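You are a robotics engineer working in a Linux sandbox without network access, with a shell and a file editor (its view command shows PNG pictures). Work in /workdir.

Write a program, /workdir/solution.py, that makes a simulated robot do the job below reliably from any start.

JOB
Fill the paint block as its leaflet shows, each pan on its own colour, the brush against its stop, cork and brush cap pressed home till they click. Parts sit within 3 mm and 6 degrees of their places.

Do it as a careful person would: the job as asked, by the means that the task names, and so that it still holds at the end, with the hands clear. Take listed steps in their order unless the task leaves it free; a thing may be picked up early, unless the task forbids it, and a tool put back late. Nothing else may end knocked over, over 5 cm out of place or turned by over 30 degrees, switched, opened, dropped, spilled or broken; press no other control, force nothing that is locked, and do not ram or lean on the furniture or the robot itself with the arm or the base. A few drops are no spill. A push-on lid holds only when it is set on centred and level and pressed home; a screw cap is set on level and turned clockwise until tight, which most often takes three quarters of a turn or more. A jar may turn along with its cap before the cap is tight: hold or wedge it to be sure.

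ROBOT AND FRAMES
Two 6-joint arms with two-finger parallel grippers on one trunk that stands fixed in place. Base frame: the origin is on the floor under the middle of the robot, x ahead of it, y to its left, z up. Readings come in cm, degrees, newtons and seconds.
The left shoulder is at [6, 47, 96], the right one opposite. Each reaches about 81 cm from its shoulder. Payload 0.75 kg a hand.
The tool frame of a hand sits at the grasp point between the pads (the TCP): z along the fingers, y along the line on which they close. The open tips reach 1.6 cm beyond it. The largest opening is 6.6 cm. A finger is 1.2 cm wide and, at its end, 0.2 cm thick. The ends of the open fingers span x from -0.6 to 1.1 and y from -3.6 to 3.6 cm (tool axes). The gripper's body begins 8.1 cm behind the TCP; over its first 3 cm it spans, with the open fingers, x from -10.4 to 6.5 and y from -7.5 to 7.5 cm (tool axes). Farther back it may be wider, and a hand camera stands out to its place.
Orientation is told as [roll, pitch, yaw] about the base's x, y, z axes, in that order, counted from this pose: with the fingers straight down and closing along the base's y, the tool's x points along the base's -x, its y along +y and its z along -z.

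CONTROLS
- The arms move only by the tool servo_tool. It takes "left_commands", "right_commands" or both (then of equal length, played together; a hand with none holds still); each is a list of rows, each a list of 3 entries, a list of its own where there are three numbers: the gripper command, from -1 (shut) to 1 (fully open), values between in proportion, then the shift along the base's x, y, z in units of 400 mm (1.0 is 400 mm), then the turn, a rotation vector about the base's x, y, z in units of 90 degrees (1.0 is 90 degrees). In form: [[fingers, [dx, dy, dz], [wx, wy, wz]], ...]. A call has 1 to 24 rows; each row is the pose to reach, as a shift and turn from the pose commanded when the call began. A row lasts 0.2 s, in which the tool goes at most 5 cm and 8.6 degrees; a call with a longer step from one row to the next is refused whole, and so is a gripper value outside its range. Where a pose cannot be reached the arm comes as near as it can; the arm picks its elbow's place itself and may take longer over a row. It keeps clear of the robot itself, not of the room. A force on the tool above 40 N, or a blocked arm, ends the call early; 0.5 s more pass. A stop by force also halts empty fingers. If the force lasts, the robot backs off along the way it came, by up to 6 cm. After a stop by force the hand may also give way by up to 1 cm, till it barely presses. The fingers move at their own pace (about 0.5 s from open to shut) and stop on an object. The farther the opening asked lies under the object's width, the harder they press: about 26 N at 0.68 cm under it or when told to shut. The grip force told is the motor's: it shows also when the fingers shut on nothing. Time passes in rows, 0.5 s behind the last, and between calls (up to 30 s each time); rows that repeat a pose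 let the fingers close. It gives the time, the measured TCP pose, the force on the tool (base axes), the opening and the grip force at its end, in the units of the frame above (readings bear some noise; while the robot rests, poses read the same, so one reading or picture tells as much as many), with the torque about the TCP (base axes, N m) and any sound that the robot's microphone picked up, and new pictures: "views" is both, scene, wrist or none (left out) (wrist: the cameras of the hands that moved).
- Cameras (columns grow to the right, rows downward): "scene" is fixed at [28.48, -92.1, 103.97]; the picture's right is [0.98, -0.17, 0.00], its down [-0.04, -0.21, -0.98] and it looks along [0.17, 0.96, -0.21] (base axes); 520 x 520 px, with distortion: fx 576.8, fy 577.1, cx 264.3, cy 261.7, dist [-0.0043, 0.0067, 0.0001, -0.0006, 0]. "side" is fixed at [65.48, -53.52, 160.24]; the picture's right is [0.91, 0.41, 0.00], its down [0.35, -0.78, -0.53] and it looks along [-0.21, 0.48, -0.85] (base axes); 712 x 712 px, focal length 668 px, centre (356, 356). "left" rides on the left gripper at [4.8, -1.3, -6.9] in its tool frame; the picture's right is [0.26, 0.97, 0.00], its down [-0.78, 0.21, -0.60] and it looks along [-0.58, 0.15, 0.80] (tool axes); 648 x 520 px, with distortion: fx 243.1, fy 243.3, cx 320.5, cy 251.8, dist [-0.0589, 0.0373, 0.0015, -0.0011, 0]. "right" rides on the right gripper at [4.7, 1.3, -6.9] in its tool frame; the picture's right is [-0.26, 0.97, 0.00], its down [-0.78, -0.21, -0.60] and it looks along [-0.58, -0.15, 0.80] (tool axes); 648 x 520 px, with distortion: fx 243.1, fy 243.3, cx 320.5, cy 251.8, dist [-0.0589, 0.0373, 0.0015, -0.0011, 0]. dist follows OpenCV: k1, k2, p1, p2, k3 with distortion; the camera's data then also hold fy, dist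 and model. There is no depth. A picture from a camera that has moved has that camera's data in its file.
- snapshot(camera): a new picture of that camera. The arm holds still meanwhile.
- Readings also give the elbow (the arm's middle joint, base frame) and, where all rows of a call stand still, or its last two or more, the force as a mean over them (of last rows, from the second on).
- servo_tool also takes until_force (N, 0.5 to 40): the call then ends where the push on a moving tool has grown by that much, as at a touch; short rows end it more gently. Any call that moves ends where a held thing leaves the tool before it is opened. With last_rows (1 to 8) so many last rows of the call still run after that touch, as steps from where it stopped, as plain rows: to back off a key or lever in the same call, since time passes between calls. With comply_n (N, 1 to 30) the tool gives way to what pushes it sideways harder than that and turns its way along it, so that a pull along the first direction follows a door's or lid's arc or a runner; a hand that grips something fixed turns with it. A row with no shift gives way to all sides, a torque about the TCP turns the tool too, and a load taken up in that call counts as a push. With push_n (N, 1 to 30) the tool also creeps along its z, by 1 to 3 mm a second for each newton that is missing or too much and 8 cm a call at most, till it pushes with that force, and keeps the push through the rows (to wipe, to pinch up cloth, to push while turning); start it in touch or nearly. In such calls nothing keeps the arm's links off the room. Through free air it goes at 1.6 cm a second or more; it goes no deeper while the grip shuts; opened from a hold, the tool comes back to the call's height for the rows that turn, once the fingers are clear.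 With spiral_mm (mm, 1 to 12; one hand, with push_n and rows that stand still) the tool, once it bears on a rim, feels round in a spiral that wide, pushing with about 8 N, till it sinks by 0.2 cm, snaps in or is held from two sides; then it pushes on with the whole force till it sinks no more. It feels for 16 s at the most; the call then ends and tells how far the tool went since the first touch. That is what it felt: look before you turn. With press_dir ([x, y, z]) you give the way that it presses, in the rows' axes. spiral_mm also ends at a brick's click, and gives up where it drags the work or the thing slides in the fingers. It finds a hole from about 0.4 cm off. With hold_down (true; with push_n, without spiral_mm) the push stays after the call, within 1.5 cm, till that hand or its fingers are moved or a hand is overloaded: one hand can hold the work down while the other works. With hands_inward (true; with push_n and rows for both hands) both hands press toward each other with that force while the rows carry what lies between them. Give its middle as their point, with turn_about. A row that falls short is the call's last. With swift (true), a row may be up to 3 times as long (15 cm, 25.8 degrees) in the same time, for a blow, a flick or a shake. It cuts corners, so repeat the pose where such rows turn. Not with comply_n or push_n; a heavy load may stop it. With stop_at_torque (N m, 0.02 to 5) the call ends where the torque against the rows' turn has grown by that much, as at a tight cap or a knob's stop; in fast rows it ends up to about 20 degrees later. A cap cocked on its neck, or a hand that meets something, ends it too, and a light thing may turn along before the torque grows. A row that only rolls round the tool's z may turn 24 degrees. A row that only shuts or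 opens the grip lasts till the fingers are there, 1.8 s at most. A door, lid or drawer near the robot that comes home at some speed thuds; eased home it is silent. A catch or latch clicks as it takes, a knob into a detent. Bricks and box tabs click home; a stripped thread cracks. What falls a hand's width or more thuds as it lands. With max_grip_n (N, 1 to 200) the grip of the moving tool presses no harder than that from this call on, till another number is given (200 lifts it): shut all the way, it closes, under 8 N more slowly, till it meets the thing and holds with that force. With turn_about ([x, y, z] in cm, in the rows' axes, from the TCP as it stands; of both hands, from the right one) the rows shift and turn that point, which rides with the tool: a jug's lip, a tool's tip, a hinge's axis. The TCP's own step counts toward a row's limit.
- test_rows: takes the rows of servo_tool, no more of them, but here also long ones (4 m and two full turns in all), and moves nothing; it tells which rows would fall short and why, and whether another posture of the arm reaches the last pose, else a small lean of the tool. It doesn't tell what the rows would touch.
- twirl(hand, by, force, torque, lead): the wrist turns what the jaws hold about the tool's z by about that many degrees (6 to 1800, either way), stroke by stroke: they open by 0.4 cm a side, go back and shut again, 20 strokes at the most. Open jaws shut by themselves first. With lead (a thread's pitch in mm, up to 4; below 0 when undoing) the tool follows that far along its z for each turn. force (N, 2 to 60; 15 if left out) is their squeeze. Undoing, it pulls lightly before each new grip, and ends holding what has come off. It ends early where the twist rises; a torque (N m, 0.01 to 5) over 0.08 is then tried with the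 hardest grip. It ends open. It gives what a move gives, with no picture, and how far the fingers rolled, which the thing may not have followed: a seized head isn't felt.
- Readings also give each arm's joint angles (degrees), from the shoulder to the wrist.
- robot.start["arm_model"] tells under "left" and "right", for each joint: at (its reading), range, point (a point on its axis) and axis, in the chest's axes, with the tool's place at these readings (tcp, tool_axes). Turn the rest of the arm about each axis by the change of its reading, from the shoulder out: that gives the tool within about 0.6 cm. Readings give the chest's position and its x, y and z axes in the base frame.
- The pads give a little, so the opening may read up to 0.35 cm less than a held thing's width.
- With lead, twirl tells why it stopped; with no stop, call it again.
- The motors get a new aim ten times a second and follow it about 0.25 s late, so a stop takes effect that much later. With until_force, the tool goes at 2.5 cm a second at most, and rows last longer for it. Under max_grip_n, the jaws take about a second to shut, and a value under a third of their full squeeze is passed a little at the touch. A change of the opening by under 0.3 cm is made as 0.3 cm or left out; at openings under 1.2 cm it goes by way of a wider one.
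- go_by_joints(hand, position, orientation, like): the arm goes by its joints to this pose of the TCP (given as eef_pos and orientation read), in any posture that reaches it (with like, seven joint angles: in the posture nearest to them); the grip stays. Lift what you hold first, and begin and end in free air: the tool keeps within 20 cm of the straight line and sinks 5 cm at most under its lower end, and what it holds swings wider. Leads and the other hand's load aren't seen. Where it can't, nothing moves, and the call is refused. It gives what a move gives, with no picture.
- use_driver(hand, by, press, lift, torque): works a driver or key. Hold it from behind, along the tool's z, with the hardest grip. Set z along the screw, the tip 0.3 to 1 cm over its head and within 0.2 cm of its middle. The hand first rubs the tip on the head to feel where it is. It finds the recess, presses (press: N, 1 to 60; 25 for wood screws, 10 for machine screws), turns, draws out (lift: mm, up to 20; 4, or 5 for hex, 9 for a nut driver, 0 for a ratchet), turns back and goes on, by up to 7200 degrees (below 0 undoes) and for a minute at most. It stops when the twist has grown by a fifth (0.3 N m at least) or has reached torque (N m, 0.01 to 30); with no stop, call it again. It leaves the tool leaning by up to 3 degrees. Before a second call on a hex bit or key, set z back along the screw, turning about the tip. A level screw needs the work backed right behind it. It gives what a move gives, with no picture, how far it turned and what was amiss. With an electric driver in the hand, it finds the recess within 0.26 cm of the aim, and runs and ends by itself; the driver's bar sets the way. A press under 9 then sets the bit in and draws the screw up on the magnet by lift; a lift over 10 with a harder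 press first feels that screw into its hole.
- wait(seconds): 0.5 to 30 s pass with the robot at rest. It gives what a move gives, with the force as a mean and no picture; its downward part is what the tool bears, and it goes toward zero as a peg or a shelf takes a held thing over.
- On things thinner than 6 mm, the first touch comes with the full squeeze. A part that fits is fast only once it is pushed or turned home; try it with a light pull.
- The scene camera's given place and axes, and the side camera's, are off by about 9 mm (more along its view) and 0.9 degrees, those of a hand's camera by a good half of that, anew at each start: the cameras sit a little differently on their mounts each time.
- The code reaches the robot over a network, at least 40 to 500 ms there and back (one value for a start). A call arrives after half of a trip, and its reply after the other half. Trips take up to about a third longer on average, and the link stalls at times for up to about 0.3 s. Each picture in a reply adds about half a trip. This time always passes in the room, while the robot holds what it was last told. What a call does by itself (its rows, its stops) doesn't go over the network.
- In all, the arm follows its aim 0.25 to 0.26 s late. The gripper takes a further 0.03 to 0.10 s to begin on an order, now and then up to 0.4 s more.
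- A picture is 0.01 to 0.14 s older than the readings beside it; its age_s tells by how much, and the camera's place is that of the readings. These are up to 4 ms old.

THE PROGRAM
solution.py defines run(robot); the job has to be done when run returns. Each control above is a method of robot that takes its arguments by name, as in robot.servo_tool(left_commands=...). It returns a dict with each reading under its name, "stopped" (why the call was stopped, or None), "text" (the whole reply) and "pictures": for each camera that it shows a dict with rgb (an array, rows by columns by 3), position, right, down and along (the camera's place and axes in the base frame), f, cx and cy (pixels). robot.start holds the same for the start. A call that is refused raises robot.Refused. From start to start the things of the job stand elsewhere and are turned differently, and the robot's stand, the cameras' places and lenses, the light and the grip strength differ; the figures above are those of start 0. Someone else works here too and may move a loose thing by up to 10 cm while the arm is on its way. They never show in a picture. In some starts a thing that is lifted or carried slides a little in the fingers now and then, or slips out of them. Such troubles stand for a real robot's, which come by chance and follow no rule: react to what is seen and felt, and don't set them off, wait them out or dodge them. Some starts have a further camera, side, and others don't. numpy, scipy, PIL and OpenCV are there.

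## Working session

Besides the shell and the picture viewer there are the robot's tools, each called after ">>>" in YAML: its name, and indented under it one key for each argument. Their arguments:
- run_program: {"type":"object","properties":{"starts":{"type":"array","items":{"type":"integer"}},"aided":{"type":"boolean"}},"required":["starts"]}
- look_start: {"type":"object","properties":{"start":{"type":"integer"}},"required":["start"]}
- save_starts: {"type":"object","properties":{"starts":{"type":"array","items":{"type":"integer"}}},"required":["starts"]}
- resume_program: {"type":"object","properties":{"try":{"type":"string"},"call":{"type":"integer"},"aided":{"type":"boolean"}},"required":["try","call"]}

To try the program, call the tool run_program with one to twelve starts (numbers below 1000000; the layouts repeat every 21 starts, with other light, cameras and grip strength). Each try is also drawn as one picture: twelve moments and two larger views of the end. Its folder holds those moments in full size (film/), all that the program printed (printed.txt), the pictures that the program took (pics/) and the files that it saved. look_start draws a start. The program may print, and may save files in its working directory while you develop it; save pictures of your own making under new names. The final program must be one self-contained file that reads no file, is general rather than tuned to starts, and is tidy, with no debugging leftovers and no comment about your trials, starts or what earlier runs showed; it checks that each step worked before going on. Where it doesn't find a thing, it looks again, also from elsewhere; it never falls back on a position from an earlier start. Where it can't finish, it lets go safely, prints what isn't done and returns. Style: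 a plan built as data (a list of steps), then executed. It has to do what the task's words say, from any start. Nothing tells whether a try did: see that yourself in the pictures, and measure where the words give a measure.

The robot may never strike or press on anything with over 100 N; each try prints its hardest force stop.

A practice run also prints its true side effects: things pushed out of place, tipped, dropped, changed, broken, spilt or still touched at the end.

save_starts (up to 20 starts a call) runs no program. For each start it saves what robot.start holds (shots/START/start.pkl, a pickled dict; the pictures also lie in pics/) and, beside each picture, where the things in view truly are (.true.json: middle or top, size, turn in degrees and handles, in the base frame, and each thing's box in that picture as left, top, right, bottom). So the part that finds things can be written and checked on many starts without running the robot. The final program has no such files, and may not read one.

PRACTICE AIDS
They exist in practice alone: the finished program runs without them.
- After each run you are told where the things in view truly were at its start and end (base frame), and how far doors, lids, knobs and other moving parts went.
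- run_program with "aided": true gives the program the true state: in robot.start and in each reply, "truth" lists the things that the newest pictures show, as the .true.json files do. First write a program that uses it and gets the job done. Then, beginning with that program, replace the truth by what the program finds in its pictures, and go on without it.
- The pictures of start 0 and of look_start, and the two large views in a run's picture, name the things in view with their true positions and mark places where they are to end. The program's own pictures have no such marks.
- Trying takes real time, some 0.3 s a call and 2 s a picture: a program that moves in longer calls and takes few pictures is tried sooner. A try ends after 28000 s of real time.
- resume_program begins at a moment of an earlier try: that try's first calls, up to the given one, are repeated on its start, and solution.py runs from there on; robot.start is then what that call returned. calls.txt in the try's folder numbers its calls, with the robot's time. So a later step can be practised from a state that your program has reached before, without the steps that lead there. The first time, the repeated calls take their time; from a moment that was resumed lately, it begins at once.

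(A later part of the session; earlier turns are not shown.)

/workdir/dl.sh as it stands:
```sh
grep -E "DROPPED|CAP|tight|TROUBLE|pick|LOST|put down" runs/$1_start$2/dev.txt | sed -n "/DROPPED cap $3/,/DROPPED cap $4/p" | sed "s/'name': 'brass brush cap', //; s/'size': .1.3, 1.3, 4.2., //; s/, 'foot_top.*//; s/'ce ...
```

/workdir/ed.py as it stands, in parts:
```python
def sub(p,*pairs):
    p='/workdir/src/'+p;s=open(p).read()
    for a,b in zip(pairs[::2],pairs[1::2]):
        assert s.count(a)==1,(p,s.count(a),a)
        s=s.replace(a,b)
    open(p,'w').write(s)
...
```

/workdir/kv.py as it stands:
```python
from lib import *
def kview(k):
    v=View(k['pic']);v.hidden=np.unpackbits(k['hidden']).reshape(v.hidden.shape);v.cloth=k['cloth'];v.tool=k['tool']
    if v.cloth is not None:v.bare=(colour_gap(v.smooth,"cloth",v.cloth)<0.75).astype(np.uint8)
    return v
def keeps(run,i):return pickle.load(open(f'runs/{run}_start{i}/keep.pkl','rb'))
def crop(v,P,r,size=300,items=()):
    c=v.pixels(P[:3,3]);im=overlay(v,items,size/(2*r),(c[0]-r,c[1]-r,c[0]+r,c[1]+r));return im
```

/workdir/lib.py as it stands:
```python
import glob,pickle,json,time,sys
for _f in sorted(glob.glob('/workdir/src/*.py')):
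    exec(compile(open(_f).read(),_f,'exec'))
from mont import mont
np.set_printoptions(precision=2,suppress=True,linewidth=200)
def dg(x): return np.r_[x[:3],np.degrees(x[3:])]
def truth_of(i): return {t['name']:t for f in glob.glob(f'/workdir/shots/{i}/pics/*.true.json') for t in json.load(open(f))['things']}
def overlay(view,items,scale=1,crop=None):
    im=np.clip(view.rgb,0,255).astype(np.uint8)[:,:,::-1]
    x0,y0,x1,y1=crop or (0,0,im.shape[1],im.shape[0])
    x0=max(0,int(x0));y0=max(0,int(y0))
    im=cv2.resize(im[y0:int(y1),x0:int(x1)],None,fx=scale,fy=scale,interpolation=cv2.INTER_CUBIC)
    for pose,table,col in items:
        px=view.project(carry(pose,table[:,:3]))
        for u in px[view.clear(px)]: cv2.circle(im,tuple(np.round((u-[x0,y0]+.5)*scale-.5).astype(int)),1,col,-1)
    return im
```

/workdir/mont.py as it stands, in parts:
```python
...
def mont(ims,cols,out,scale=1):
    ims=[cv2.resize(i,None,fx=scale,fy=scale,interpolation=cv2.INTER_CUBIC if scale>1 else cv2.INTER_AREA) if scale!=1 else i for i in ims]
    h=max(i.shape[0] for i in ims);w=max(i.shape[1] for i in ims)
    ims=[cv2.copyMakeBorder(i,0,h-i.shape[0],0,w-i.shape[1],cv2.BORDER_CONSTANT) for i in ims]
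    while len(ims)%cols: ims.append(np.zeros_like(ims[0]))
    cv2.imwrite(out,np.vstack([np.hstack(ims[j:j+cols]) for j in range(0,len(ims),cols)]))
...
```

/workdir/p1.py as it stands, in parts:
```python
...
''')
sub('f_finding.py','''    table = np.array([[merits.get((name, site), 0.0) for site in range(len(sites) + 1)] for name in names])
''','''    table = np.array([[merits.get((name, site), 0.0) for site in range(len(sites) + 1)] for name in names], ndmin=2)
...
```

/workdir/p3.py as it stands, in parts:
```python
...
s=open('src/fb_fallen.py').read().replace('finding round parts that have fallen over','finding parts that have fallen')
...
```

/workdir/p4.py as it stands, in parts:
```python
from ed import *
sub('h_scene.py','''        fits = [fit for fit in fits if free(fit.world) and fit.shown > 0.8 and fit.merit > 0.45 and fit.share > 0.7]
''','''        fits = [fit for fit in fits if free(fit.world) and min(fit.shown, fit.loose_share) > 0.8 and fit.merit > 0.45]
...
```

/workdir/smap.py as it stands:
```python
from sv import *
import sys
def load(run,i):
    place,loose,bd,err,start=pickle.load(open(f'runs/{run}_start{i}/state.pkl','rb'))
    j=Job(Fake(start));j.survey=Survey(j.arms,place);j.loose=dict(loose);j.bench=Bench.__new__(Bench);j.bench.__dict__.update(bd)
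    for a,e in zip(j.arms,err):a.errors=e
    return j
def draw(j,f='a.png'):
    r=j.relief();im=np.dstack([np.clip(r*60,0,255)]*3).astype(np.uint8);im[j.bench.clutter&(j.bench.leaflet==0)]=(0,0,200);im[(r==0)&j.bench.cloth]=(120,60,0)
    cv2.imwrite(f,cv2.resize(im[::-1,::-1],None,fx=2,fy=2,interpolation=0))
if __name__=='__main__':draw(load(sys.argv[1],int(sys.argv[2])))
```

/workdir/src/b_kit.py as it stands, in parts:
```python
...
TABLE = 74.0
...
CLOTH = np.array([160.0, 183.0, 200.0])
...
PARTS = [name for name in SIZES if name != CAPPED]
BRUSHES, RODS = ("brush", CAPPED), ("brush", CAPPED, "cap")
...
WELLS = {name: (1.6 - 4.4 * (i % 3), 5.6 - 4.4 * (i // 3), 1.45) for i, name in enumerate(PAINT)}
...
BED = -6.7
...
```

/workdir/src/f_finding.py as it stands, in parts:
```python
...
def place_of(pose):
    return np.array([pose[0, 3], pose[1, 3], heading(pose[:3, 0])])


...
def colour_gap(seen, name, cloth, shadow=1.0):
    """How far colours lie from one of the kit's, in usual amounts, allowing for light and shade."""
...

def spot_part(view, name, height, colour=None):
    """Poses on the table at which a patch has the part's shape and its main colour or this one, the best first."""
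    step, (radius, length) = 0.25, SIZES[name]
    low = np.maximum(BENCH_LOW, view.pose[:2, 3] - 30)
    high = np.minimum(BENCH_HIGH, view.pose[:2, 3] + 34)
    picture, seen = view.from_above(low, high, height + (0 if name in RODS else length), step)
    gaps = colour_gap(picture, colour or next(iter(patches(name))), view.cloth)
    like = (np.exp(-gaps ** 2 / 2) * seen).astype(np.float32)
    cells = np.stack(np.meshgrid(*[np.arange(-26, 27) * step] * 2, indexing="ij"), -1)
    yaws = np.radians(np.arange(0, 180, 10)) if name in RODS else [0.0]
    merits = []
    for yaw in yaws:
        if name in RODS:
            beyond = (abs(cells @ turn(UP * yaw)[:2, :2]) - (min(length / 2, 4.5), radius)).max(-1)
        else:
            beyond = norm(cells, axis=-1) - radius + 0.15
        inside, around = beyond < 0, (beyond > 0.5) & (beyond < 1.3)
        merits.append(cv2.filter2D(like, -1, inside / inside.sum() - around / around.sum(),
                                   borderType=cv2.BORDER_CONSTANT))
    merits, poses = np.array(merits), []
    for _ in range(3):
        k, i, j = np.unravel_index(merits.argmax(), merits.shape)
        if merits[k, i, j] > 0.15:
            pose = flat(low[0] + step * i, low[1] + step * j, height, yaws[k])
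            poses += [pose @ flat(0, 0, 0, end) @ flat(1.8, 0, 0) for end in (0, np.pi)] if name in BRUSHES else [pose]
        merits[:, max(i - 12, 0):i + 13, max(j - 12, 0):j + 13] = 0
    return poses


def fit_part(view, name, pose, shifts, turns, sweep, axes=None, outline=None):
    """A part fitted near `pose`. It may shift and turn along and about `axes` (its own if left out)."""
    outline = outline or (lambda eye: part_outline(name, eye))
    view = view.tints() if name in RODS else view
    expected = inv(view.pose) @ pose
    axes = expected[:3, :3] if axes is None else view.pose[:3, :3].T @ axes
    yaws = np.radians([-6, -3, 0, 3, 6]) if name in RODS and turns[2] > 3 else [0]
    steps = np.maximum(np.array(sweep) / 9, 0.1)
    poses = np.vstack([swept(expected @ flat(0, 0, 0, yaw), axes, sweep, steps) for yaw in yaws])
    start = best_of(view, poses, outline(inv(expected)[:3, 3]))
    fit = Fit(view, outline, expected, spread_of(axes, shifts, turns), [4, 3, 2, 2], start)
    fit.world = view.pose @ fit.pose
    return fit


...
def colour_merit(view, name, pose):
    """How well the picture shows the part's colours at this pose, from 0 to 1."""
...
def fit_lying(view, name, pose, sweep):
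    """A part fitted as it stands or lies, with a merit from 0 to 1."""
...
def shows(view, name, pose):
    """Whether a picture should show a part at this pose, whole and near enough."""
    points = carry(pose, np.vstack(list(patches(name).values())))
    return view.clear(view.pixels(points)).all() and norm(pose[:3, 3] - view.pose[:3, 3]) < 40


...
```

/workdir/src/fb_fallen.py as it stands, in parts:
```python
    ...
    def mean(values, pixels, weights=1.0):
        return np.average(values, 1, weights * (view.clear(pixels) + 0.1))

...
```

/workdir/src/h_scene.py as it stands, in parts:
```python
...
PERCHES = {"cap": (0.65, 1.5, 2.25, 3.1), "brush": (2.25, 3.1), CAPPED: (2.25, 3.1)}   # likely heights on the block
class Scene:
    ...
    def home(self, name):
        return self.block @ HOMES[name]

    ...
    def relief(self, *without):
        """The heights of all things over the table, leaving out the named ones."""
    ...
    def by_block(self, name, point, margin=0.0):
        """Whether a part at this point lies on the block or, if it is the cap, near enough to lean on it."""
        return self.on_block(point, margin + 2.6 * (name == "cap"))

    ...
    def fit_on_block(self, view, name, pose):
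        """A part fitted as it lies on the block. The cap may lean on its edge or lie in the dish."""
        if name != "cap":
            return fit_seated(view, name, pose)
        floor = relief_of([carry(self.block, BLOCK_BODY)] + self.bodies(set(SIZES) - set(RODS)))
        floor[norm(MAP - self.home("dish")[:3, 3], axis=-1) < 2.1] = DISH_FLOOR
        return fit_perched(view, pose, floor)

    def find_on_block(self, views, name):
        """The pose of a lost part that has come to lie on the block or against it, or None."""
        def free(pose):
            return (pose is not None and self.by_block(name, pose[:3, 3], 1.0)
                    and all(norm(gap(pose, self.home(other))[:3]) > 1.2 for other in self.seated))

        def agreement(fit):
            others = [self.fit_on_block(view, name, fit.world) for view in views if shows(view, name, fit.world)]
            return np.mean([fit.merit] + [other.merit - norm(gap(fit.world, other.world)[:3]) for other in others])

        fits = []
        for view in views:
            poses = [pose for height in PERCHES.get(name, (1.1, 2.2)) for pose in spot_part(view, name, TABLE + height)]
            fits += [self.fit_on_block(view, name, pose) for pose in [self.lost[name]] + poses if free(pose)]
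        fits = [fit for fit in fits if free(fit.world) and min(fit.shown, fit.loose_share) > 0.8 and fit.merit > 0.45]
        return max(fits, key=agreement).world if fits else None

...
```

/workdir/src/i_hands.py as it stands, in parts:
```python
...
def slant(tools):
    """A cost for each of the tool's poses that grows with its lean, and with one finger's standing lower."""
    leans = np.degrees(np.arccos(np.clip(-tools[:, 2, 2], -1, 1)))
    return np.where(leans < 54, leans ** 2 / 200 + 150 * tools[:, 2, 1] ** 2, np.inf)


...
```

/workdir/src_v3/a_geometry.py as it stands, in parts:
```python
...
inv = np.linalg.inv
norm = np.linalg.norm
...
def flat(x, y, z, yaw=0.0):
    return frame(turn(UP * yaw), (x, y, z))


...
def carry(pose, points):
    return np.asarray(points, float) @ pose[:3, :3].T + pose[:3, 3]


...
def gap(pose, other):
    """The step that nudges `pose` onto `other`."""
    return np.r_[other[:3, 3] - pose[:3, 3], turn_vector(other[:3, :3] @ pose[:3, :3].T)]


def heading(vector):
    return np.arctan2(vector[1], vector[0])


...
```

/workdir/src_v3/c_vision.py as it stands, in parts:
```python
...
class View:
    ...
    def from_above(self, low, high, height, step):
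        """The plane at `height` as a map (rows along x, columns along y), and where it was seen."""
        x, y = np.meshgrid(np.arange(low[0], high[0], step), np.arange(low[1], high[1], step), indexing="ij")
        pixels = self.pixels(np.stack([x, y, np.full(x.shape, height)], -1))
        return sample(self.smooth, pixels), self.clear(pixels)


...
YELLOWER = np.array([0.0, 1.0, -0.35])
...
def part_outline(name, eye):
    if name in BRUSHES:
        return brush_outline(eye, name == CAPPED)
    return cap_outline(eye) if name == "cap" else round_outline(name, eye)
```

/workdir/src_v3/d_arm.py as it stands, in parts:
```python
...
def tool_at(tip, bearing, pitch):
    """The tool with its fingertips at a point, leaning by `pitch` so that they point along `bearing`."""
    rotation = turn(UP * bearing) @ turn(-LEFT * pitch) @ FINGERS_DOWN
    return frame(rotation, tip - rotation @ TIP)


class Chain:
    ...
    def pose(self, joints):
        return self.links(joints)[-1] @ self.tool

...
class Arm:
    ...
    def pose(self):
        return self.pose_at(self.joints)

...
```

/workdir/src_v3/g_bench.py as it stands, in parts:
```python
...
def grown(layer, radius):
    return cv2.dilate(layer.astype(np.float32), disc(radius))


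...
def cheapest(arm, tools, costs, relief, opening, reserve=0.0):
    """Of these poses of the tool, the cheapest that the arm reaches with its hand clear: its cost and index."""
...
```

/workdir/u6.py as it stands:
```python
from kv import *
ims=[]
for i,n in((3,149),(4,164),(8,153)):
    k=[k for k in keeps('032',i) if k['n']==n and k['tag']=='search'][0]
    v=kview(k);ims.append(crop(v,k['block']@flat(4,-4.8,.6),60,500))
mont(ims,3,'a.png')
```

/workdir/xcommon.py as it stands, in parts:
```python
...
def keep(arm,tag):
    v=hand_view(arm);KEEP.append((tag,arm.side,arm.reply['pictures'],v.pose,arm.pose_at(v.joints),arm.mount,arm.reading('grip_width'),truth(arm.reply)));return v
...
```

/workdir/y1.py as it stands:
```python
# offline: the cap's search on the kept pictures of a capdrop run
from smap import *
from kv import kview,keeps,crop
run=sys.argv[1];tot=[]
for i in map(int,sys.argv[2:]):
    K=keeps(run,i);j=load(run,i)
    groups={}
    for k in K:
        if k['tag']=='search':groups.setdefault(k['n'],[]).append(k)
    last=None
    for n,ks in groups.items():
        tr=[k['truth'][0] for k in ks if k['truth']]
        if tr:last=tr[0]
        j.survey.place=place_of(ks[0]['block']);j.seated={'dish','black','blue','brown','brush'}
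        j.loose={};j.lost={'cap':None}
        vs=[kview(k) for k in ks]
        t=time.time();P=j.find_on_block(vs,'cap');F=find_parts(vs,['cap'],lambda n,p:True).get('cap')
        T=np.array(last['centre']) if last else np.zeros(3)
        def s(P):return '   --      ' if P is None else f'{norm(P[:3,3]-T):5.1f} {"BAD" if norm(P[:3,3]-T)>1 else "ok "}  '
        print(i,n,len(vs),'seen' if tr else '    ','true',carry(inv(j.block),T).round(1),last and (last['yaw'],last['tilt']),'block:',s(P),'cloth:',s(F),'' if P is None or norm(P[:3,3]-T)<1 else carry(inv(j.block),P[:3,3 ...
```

```bash
cd /workdir; cat > y2.py <<'E'
from smap import *
from kv import kview,keeps,crop
run=sys.argv[1];ims=[]
for a in sys.argv[2:]:
    i,n=map(int,a.split(':'))
    K=keeps(run,i);j=load(run,i);ks=[k for k in K if k['tag']=='search' and k['n']==n]
    T=np.array([k['truth'][0] for k in ks if k['truth']][0]['centre'])
    j.survey.place=place_of(ks[0]['block']);j.seated={'dish','black','blue','brown','brush'};j.loose={};j.lost={'cap':None}
    for k in ks:
        v=kview(k);it=[]
        if not shows(v,'cap',flat(*T)):continue
        for h in PERCHES['cap']:
            for p in spot_part(v,'cap',TABLE+h):
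                if norm(p[:2,3]-T[:2])<3.5:
                    f=j.fit_on_block(v,'cap',p)
                    print(i,n,h,(p[:3,3]-T).round(1),round(np.degrees(heading(p[:3,0]))),'->',(f.world[:3,3]-T).round(1),round(np.degrees(heading(f.world[:3,0]))),round(np.degrees(np.arcsin(f.world[2,0]))),'share',round(f.share,2),round(f.loose_share,2),'merit',round(f.merit,2),'shown',round(f.shown,2),'col',round(colour_merit(v,'cap',f.world),2))
                    Q=inv(v.pose)@f.world;it.append((Q,part_outline('cap',inv(Q)[:3,3]),(0,0,255) if h<1 else (0,255,0)))
        print()
        ims.append(crop(v,flat(*T),45,400,it))
mont(ims,4,'a.png')
E
python y2.py 032 6:124 6:128 2:153 2:171 6:262 6:265 6:269
```

```text
2 153 0.65 [ 1.   0.5 -2. ] 90 -> [ 0.4  0.2 -0.5] 90 11 share 0.82 0.85 merit 0.68 shown 1.0 col 0.92
2 153 1.5 [ 0.7  0.3 -1.2] 90 -> [ 0.4  0.2 -0.4] 89 11 share 0.74 0.82 merit 0.61 shown 1.0 col 0.93
2 153 2.25 [ 0.5 -0.2 -0.5] 90 -> [ 0.3  0.2 -0.2] 94 24 share 0.68 0.71 merit 0.54 shown 1.0 col 0.95
2 153 3.1 [-0.  -0.5  0.4] 90 -> [ 0.6  0.3 -0.8] 83 -2 share 0.76 0.79 merit 0.47 shown 1.0 col 0.92

2 153 0.65 [ 0.7  0.4 -2. ] 80 -> [ 0.3 -0.3 -0.3] 86 17 share 0.5 0.71 merit 0.49 shown 1.0 col 0.98
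2 153 1.5 [ 0.5  0.2 -1.2] 80 -> [ 0.3  0.2 -0.3] 87 18 share 0.62 0.68 merit 0.57 shown 1.0 col 0.93
2 153 2.25 [ 0.2 -0.3 -0.5] 80 -> [ 0.3 -0.2 -0.5] 85 12 share 0.56 0.71 merit 0.42 shown 1.0 col 0.92
2 153 3.1 [-0.  -0.6  0.4] 80 -> [ 0.5  0.3 -0.9] 82 -1 share 0.56 0.59 merit 0.26 shown 1.0 col 0.9

6 262 0.65 [ 0.5 -2.7  0.1] 0 -> [ 0.6 -2.1  1.6] -1 0 share 0.25 0.25 merit 0.24 shown 1.0 col 0.94
6 262 1.5 [ 1.2 -2.7  0.9] 0 -> [ 2.2 -2.2  1.7] -3 -1 share 0.41 0.43 merit 0.4 shown 1.0 col 0.98
6 262 2.25 [ 2.  -2.4  1.7] 0 -> [ 2.2 -2.2  1.7] -3 -1 share 0.4 0.43 merit 0.39 shown 1.0 col 0.98
6 262 3.1 [ 1.8 -2.7  2.5] 0 -> [ 2.2 -2.2  1.7] -3 -1 share 0.4 0.43 merit 0.39 shown 1.0 col 0.98

6 265 1.5 [ 1.2 -2.5  0.9] 0 -> [ 1.4 -3.6  1.7] -1 1 share 0.4 0.46 merit 0.29 shown 1.0 col 0.75
6 265 2.25 [ 1.  -2.   1.7] 0 -> [ 0.4 -1.3  0.1] -19 1 share 0.24 0.29 merit -0.28 shown 1.0 col 0.77
6 265 3.1 [ 0.5 -1.5  2.5] 0 -> [ 0.7 -1.4  0.1] -23 1 share 0.25 0.28 merit -0.27 shown 1.0 col 0.86


6 269 0.65 [ 1.8 -3.   0.1] 0 -> [ 1.7 -3.3  1.7] -3 1 share 0.26 0.37 merit 0.19 shown 1.0 col 0.74
6 269 1.5 [ 1.5 -2.5  0.9] 0 -> [ 1.7 -3.3  1.7] -2 1 share 0.24 0.34 merit 0.17 shown 1.0 col 0.75
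6 269 2.25 [ 1.  -2.   1.7] 0 -> [ 0.6 -1.6  1.7] -1 -1 share 0.19 0.21 merit 0.18 shown 1.0 col 0.97
6 269 3.1 [ 0.8 -1.3  2.5] 0 -> [ 1.  -1.6  1.6] -1 0 share 0.12 0.12 merit 0.11 shown 1.0 col 0.96
```

View /workdir/a.png

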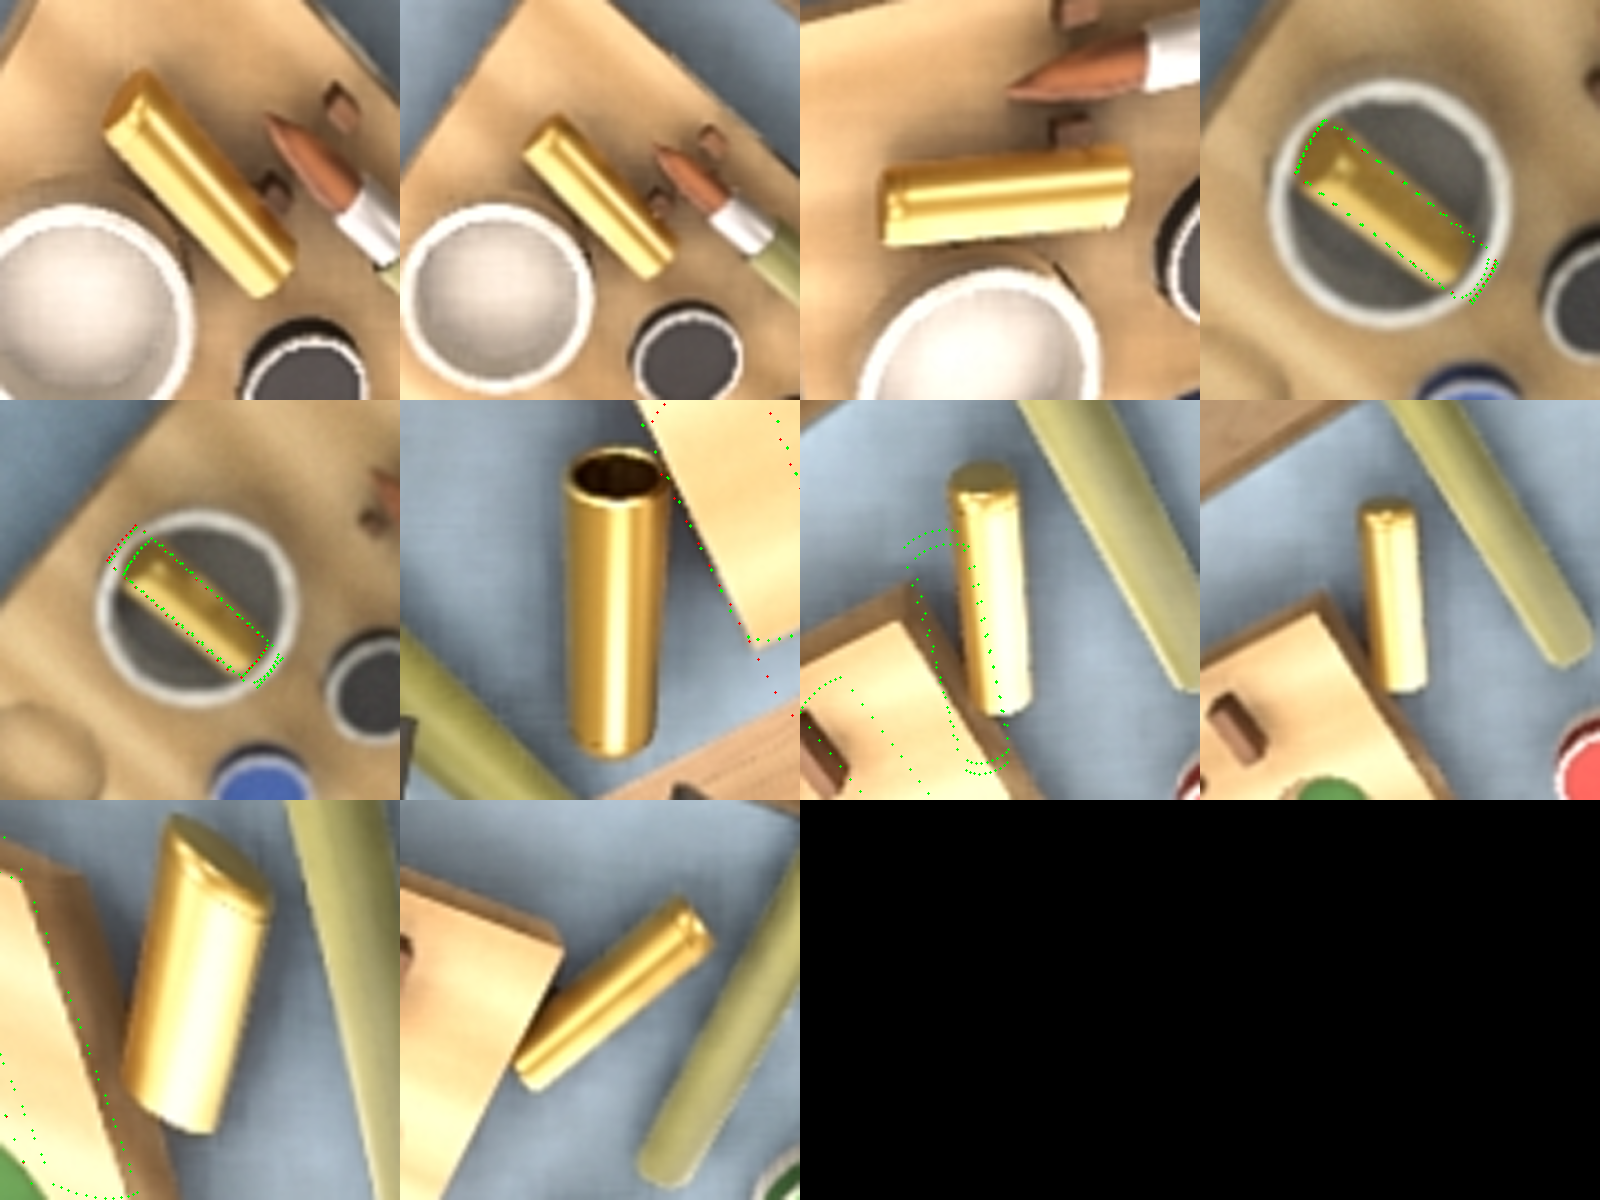

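```bash
cd /workdir; cat ed.py; cat > y3.py <<'E'
from smap import *
from kv import kview,keeps,crop
run=sys.argv[1];ims=[]
def brassy(picture,cloth):
    tint=(picture+5)*CLOTH/cloth;tint/=tint.sum(-1,keepdims=True)
    return np.clip((tint@YELLOWER-0.265)/0.03,0,1)*np.clip((tint[...,0]-tint[...,1])/0.02+0.5,0,1)
for a in sys.argv[2:]:
    i,n=map(int,a.split(':'))
    K=keeps(run,i);ks=[k for k in K if k['tag']=='search' and k['n']==n]
    T=np.array([k['truth'][0] for k in ks if k['truth']][0]['centre'])
    for k in ks:
        v=kview(k)
        if not shows(v,'cap',flat(*T)):continue
        pic,seen=v.from_above(T[:2]-10,T[:2]+10,T[2],0.08)
        tint=(pic+5)*CLOTH/v.cloth;tint/=tint.sum(-1,keepdims=True)
        y=np.clip((tint@YELLOWER-0.2)/0.15,0,1)
        g=np.exp(-colour_gap(pic,'cap',v.cloth)**2/2)
        ims+=[pic[...,::-1].astype(np.uint8),np.dstack([y*255]*3).astype(np.uint8),np.dstack([g*255]*3).astype(np.uint8)];break
mont(ims,6,'a.png')
E
python y3.py 032 6:124 6:128 2:153 6:262 6:265 3:149 4:139 5:134 7:190 9:166
```

```text
def sub(p,*pairs):
    p='/workdir/src/'+p;s=open(p).read()
    for a,b in zip(pairs[::2],pairs[1::2]):
        assert s.count(a)==1,(p,s.count(a),a)
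        s=s.replace(a,b)
    open(p,'w').write(s)
def between(p,a,b,new):
    p='/workdir/src/'+p;s=open(p).read();i=s.index(a);j=s.index(b,i) if b else len(s)
    open(p,'w').write(s[:i]+new+s[j:])
```

View /workdir/a.png

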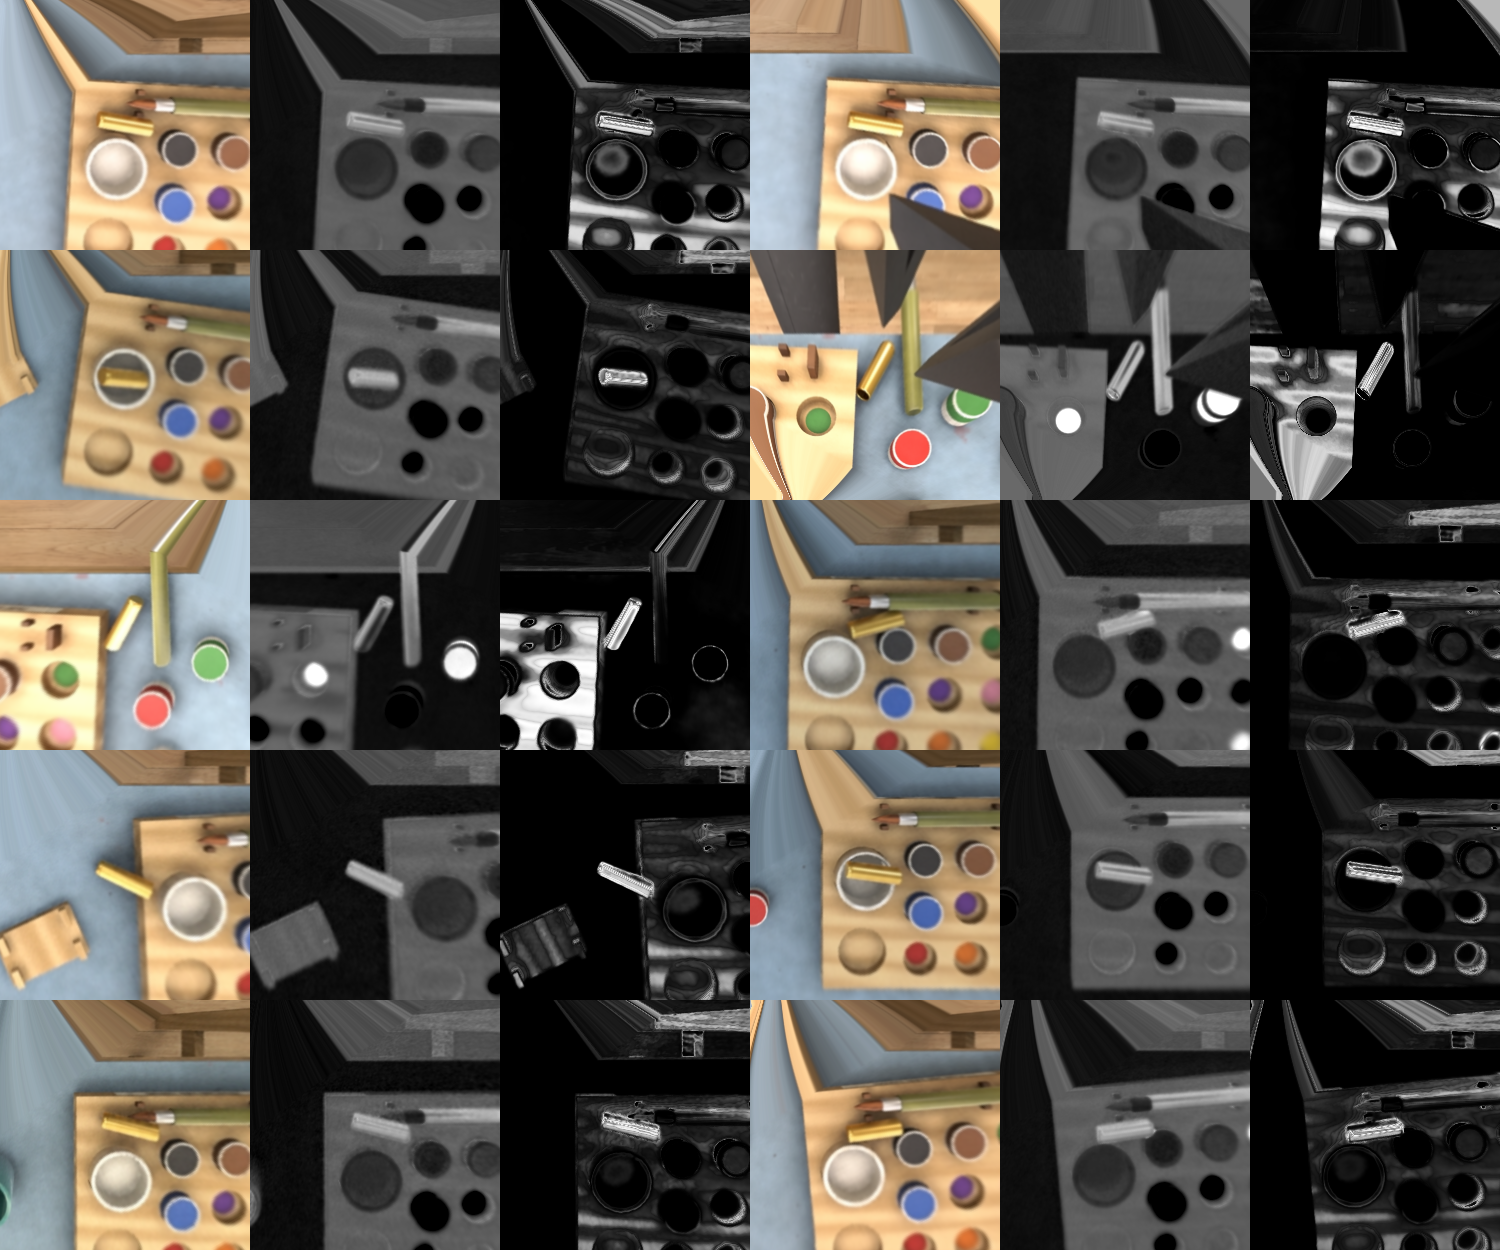

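```bash
cd /workdir; cp -r src src_v4; python - <<'E'
from ed import *
sub('f_finding.py','''    like = (np.exp(-gaps ** 2 / 2) * seen).astype(np.float32)
''','''    like = (np.exp(-gaps ** 2 / 2) * seen).astype(np.float32)
    if name == "cap":                                   # brightly lit wood is much like brass, but less yellow
        tints = (picture + 5) * CLOTH / view.cloth
        like *= np.interp(tints @ YELLOWER / tints.sum(-1), (0.265, 0.29), (0.3, 1))
''')
sub('h_scene.py','''        def free(pose):
            return (pose is not None and self.by_block(name, pose[:3, 3], 1.0)
                    and all(norm(gap(pose, self.home(other))[:3]) > 1.2 for other in self.seated))
''','''        def near(pose):
            return pose is not None and self.by_block(name, pose[:3, 3], 1.0)

        def apart(pose, other):
            x, y, z = carry(inv(self.home(other)), pose[:3, 3])
            return norm((max(x - 2.8, 0) if other in BRUSHES else x, y, z)) > 0.9
''','''for pose in [self.lost[name]] + poses if free(pose)]
        fits = [fit for fit in fits if free(fit.world) and min(fit.shown, fit.loose_share) > 0.8 and fit.merit > 0.45]
''','''for pose in [self.lost[name]] + poses if near(pose)]
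        fits = [fit for fit in fits if min(fit.shown, fit.loose_share) > 0.8 and fit.merit > 0.45
                and near(fit.world) and all(apart(fit.world, other) for other in self.seated)]
''')
E
(python y1.py 032 0 1 2 3 4 > o1.txt 2>&1 &); python y1.py 032 5 6 7 8 9 > o2.txt 2>&1; sleep 20; cat o1.txt o2.txt | grep -v "^0 [45]" | grep -E "block: +(--|[0-9.]+ BAD)"; cat o1.txt o2.txt | grep -E "block: +[0-9.]+ ok" | wc -l;  cat o1.txt o2.txt | grep -E "block: +[0-9.]+ BAD"
```

```text
0 177 2 seen true [ 45.7  44.  -74.9] (-126.0, 90) block:    --       cloth:    --       
0 181 4 seen true [ 45.7  44.  -74.9] (-126.0, 90) block:    --       cloth:    --       
0 186 4 seen true [ 45.7  44.  -74.9] (-126.0, 90) block:    --       cloth:    --       
1 67 1 seen true [17.6  5.9 -1. ] (65.0, 90) block:    --       cloth:    --       
1 69 2 seen true [17.6  5.9 -1. ] (65.0, 90) block:    --       cloth:    --       
1 85 8 seen true [17.6  5.9 -1. ] (65.0, 90) block:    --       cloth:   0.4 ok    
1 87 2 seen true [17.6  5.9 -1. ] (65.0, 90) block:    --       cloth:    --       
2 157 4 seen true [ 6.6 -1.9  1.1] (-24.0, 69) block:   1.1 BAD   cloth:    --       [ 6.6 -1.2  0.2]
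2 171 1 seen true [ 6.4 -1.9  1.1] (-22.0, 69) block:    --       cloth:    --       
2 173 2 seen true [ 6.4 -1.9  1.1] (-22.0, 69) block:    --       cloth:    --       
2 265 2 seen true [25.8  4.7 -1. ] (-62.0, 90) block:    --       cloth:    --       
5 120 2 seen true [31.3 -1.6 -0.9] (-139.0, 90) block:    --       cloth:   0.3 ok    
6 128 4 seen true [ 6.  -4.9  0.7] (170.0, 90) block:    --       cloth:    --       
6 137 4 seen true [ 6.  -4.9  0.7] (170.0, 90) block:    --       cloth:    --       
6 159 1 seen true [ 6.  -4.8  0.7] (171.0, 90) block:    --       cloth:    --       
6 162 2 seen true [ 6.  -4.8  0.7] (171.0, 90) block:    --       cloth:    --       
6 274 4 seen true [-11.5  -7.2  -1. ] (-118.0, 90) block:    --       cloth:    --       
6 278 4 seen true [-11.5  -7.2  -1. ] (-118.0, 90) block:    --       cloth:    --       
6 283 4 seen true [-11.5  -7.2  -1. ] (-118.0, 90) block:    --       cloth:    --       
6 296 4 seen true [-11.6  -7.2  -1. ] (-118.0, 90) block:    --       cloth:    --       
6 300 4 seen true [-11.6  -7.2  -1. ] (-118.0, 90) block:    --       cloth:    --       
6 328 4 seen true [-11.6  -7.2  -1. ] (-118.0, 90) block:    --       cloth:    --       
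8 139 2 seen true [32.9 -3.3 -0.9] (-86.0, 90) block:    --       cloth:   0.4 ok    
51
2 157 4 seen true [ 6.6 -1.9  1.1] (-24.0, 69) block:   1.1 BAD   cloth:    --       [ 6.6 -1.2  0.2]
```

```bash
cd /workdir; cat > y4.py <<'E'
from smap import *
from kv import kview,keeps,crop
src=open('src_v4/f_finding.py').read();i=src.index('def spot_part');j=src.index('def fit_part')
exec(src[i:j].replace('def spot_part','def spot_old'))
from collections import Counter
C=Counter()
for d in sorted(glob.glob('runs/0[23][0-9]_start*/keep.pkl'))[int(sys.argv[1])::2]:
    if d[5:8] not in('024','025','026','029','031'):continue
    K=[k for k in pickle.load(open(d,'rb')) if k['cloth'] is not None and k['tag'] in('search','seated','mouth')]
    for k in K[::max(1,len(K)//10)]:
        v=kview(k)
        R=[[f for f in (fit_lying(v,'cap',p,.7) for p in s(v,'cap',TABLE+.65)) if f.merit>.5] for s in(spot_old,spot_part)]
        for a,b,t in((0,1,'old only'),(1,0,'new only')):
            for f in R[a]:
                if any(norm(gap(f.world,g.world)[:3])<1 for g in R[b]):C['both']+=.5
                else:C[t]+=1;print(d,k['n'],t,f.world[:3,3],round(f.merit,2),flush=True)
print(C)
E
(timeout 550 python y4.py 0 > o1.txt 2>&1 &); timeout 550 python y4.py 1 > o2.txt 2>&1; sleep 15; cat o1.txt o2.txt
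```

```text
runs/026_start102/keep.pkl 210 old only [ 59.89 -14.62  74.63] 0.92
runs/026_start96/keep.pkl 56 old only [ 62.95 -18.33  74.65] 0.61
runs/029_start108/keep.pkl 132 old only [ 56.84 -17.    74.65] 0.68
runs/029_start114/keep.pkl 109 new only [ 64.25 -26.31  74.66] 0.8
Counter({'both': 32.0, 'old only': 3, 'new only': 1})
runs/025_start87/keep.pkl 84 old only [ 56.64 -16.86  74.65] 0.61
runs/025_start89/keep.pkl 99 new only [ 56.95 -25.36  74.65] 0.64
Counter({'both': 41.0, 'old only': 1, 'new only': 1})
```

```bash
cd /workdir; python - <<'E'
from ed import *
sub('f_finding.py','def spot_part(view, name, height, colour=None):','def spot_part(view, name, height, colour=None, on_wood=False):',
'''    if name == "cap":                                   # brightly''','''    if on_wood and name == "cap":                       # brightly''')
sub('h_scene.py','''            poses = [pose for height in PERCHES.get(name, (1.1, 2.2)) for pose in spot_part(view, name, TABLE + height)]
''','''            poses = [pose for height in PERCHES.get(name, (1.1, 2.2))
                     for pose in spot_part(view, name, TABLE + height, on_wood=True)]
''')
E
python u6.py; sh dl.sh 032 3 1 2 | tail -22; sh dl.sh 032 4 2 3 | tail -12
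```

```text
[142] DROPPED cap 1 3.5 -4.9 -11
[144] TROUBLE let go ['act', '_drop']
[149]    CAP [41.13  0.39 76.3 ] yaw 104 pitch 0 in block [ 3.26 -4.86  0.7 ] TRUE [{[41.3, 0.4, 76.2], 'yaw': 15.0, 'tilt': 90
[149] TROUBLE the fingers can't get at the cap 'fetch', 'g', 'free_rod']
[151] TROUBLE the fingers can't get at the cap 'fetch', 'g', 'free_rod']
[153] TROUBLE the fingers can't get at the cap 'fetch', 'g', 'free_rod']
[165]    LOST red
[165]    LOST orange
[165]    LOST yellow
[165]    LOST purple
[165]    LOST pink
[165]    LOST cork
[165]    LOST green
[165]    LOST pot
[165]    CAP [41.13  0.39 76.3 ] yaw 104 pitch 0 in block [ 3.28 -4.86  0.7 ] TRUE [{[41.3, 0.4, 76.2], 'yaw': 15.0, 'tilt': 90
[165] TROUBLE the fingers can't get at the cap 'fetch', 'g', 'free_rod']
[167] TROUBLE the fingers can't get at the cap 'fetch', 'g', 'free_rod']
[169] TROUBLE the fingers can't get at the cap 'fetch', 'g', 'free_rod']
[180]    LOST orange
[180]    LOST yellow
[180]    LOST purple
[180]    LOST pink
[180]    LOST green
[180]    LOST pot
[180]    LOST cork
[180]    LOST red
[180]    CAP [41.77 -0.95 76.22] yaw 65 pitch 3 in block [ 5.38 -4.38  0.62] TRUE [{[41.5, -0.9, 76.3], 'yaw': -25.0, 'tilt': 90
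[180] TROUBLE the fingers can't get at the cap 'fetch', 'g', 'free_rod']
[182] TROUBLE the fingers can't get at the cap 'fetch', 'g', 'free_rod']
[184] TROUBLE the fingers can't get at the cap 'fetch', 'g', 'free_rod']
```

View /workdir/a.png

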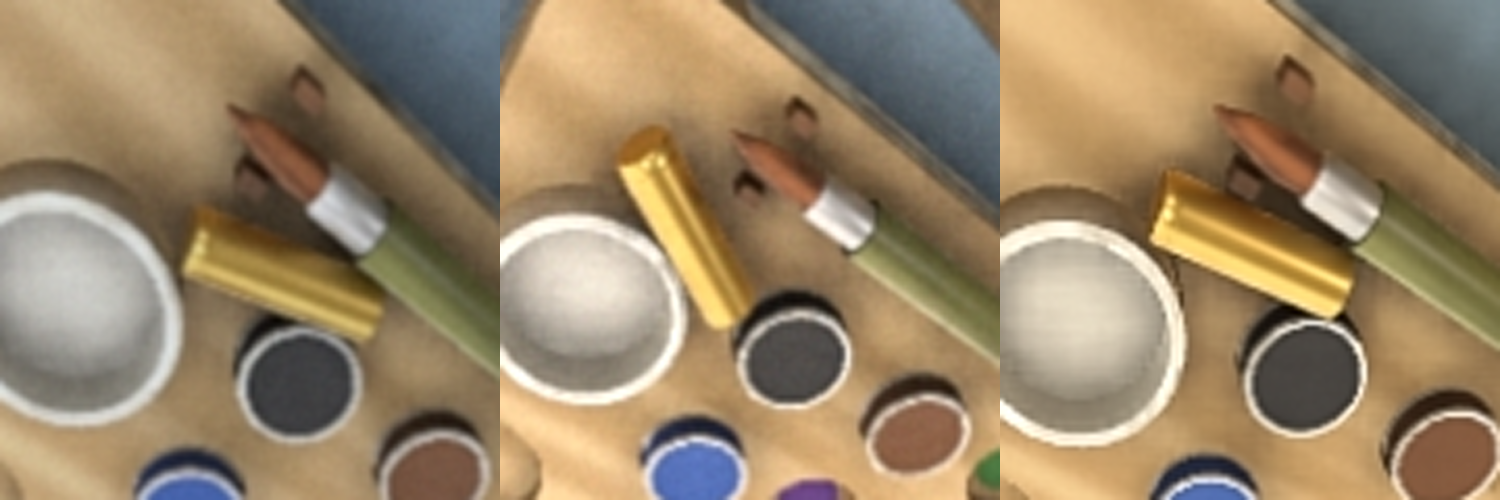

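```bash
cd /workdir; cat > y5.py <<'E'
from smap import *
j=load('032',3);j.loose={};j.seated=set(PARTS)-{'cap'}
from kv import keeps
j.survey.place=place_of([k for k in keeps('032',3) if k['tag']=='search'][0]['block'])
rng=np.random.default_rng(0);relief=j.relief();B=j.block
def ok(x,y,yaw):
    pts=carry(flat(x,y,0,yaw),np.array([(a,b,0) for a in np.linspace(-2.1,2.1,15) for b in(-.63,0,.63)]))[:,:2]
    for n,(a,b,r) in WELLS.items():
        if (norm(pts-(a,b),axis=1)<r-.05).any():return False
    r=np.interp(pts[:,0],[-6.6,2.5,2.55,3.9,5.2,6,6.1],[.62,.65,.5,.45,.35,.1,-9])
    if (abs(pts[:,1]-BED)<r).any():return False
    return not((abs(abs(pts[:,0])-4.8)<.3)&(abs(abs(pts[:,1]-BED)-.92)<.15)).any()
def holds(kind):
    L=np.radians(range(-45,46,15))
    if kind=='across':return np.array([tool_at((x,0,-.35),b,l) for x in np.arange(-1.5,1.6,.25) for b in(0,np.pi) for l in L])
    return np.array([tool_at((0,y,kind),b,l) for y in(-.4,0,.4) for b in(np.pi/2,-np.pi/2) for l in L])
er=-grown(-relief,.25)
R=[];cases=[(3.26,-4.86,.26),(5.38,-4.38,-.43),(3.9,-4.8,.2)]
while len(cases)<70:
    c=rng.uniform(-3,8),rng.uniform(-5.6,-4),rng.uniform(-.7,.7)
    if ok(*c):cases.append(c)
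for c in cases:
    P=B@flat(c[0],c[1],.65,c[2]);r=[]
    for kind,op in(('across',2.3),(-.25,5.2),(0,5.2),(.2,5.2),(.25,5.2)):
        for rel in(relief,er):
            T=P@holds(kind);r.append(any(cheapest(a,T,slant(T),rel,op,-.8)[1] is not None for a in j.arms))
    R.append(r)
    if len(R)<4 or not any(r):print(np.round(c,1),np.array(r).astype(int))
R=np.array(R);print(R.mean(0).round(2),R[:,:4].any(1).mean(),R.any(1).mean())
E
python y5.py
```

```text
[ 3.3 -4.9  0.3] [0 0 0 0 0 0 0 1 0 1]
[ 5.4 -4.4 -0.4] [0 0 0 0 1 1 1 1 1 1]
[ 3.9 -4.8  0.2] [0 0 0 0 0 0 1 1 1 1]
[ 7.4 -4.9  0.4] [0 0 0 0 0 0 0 0 0 0]
[ 7.7 -4.8  0.4] [0 0 0 0 0 0 0 0 0 0]
[ 7.4 -5.1  0.4] [0 0 0 0 0 0 0 0 0 0]
[0.36 0.53 0.46 0.69 0.74 0.8  0.79 0.84 0.79 0.84] 0.8285714285714286 0.9571428571428572
```

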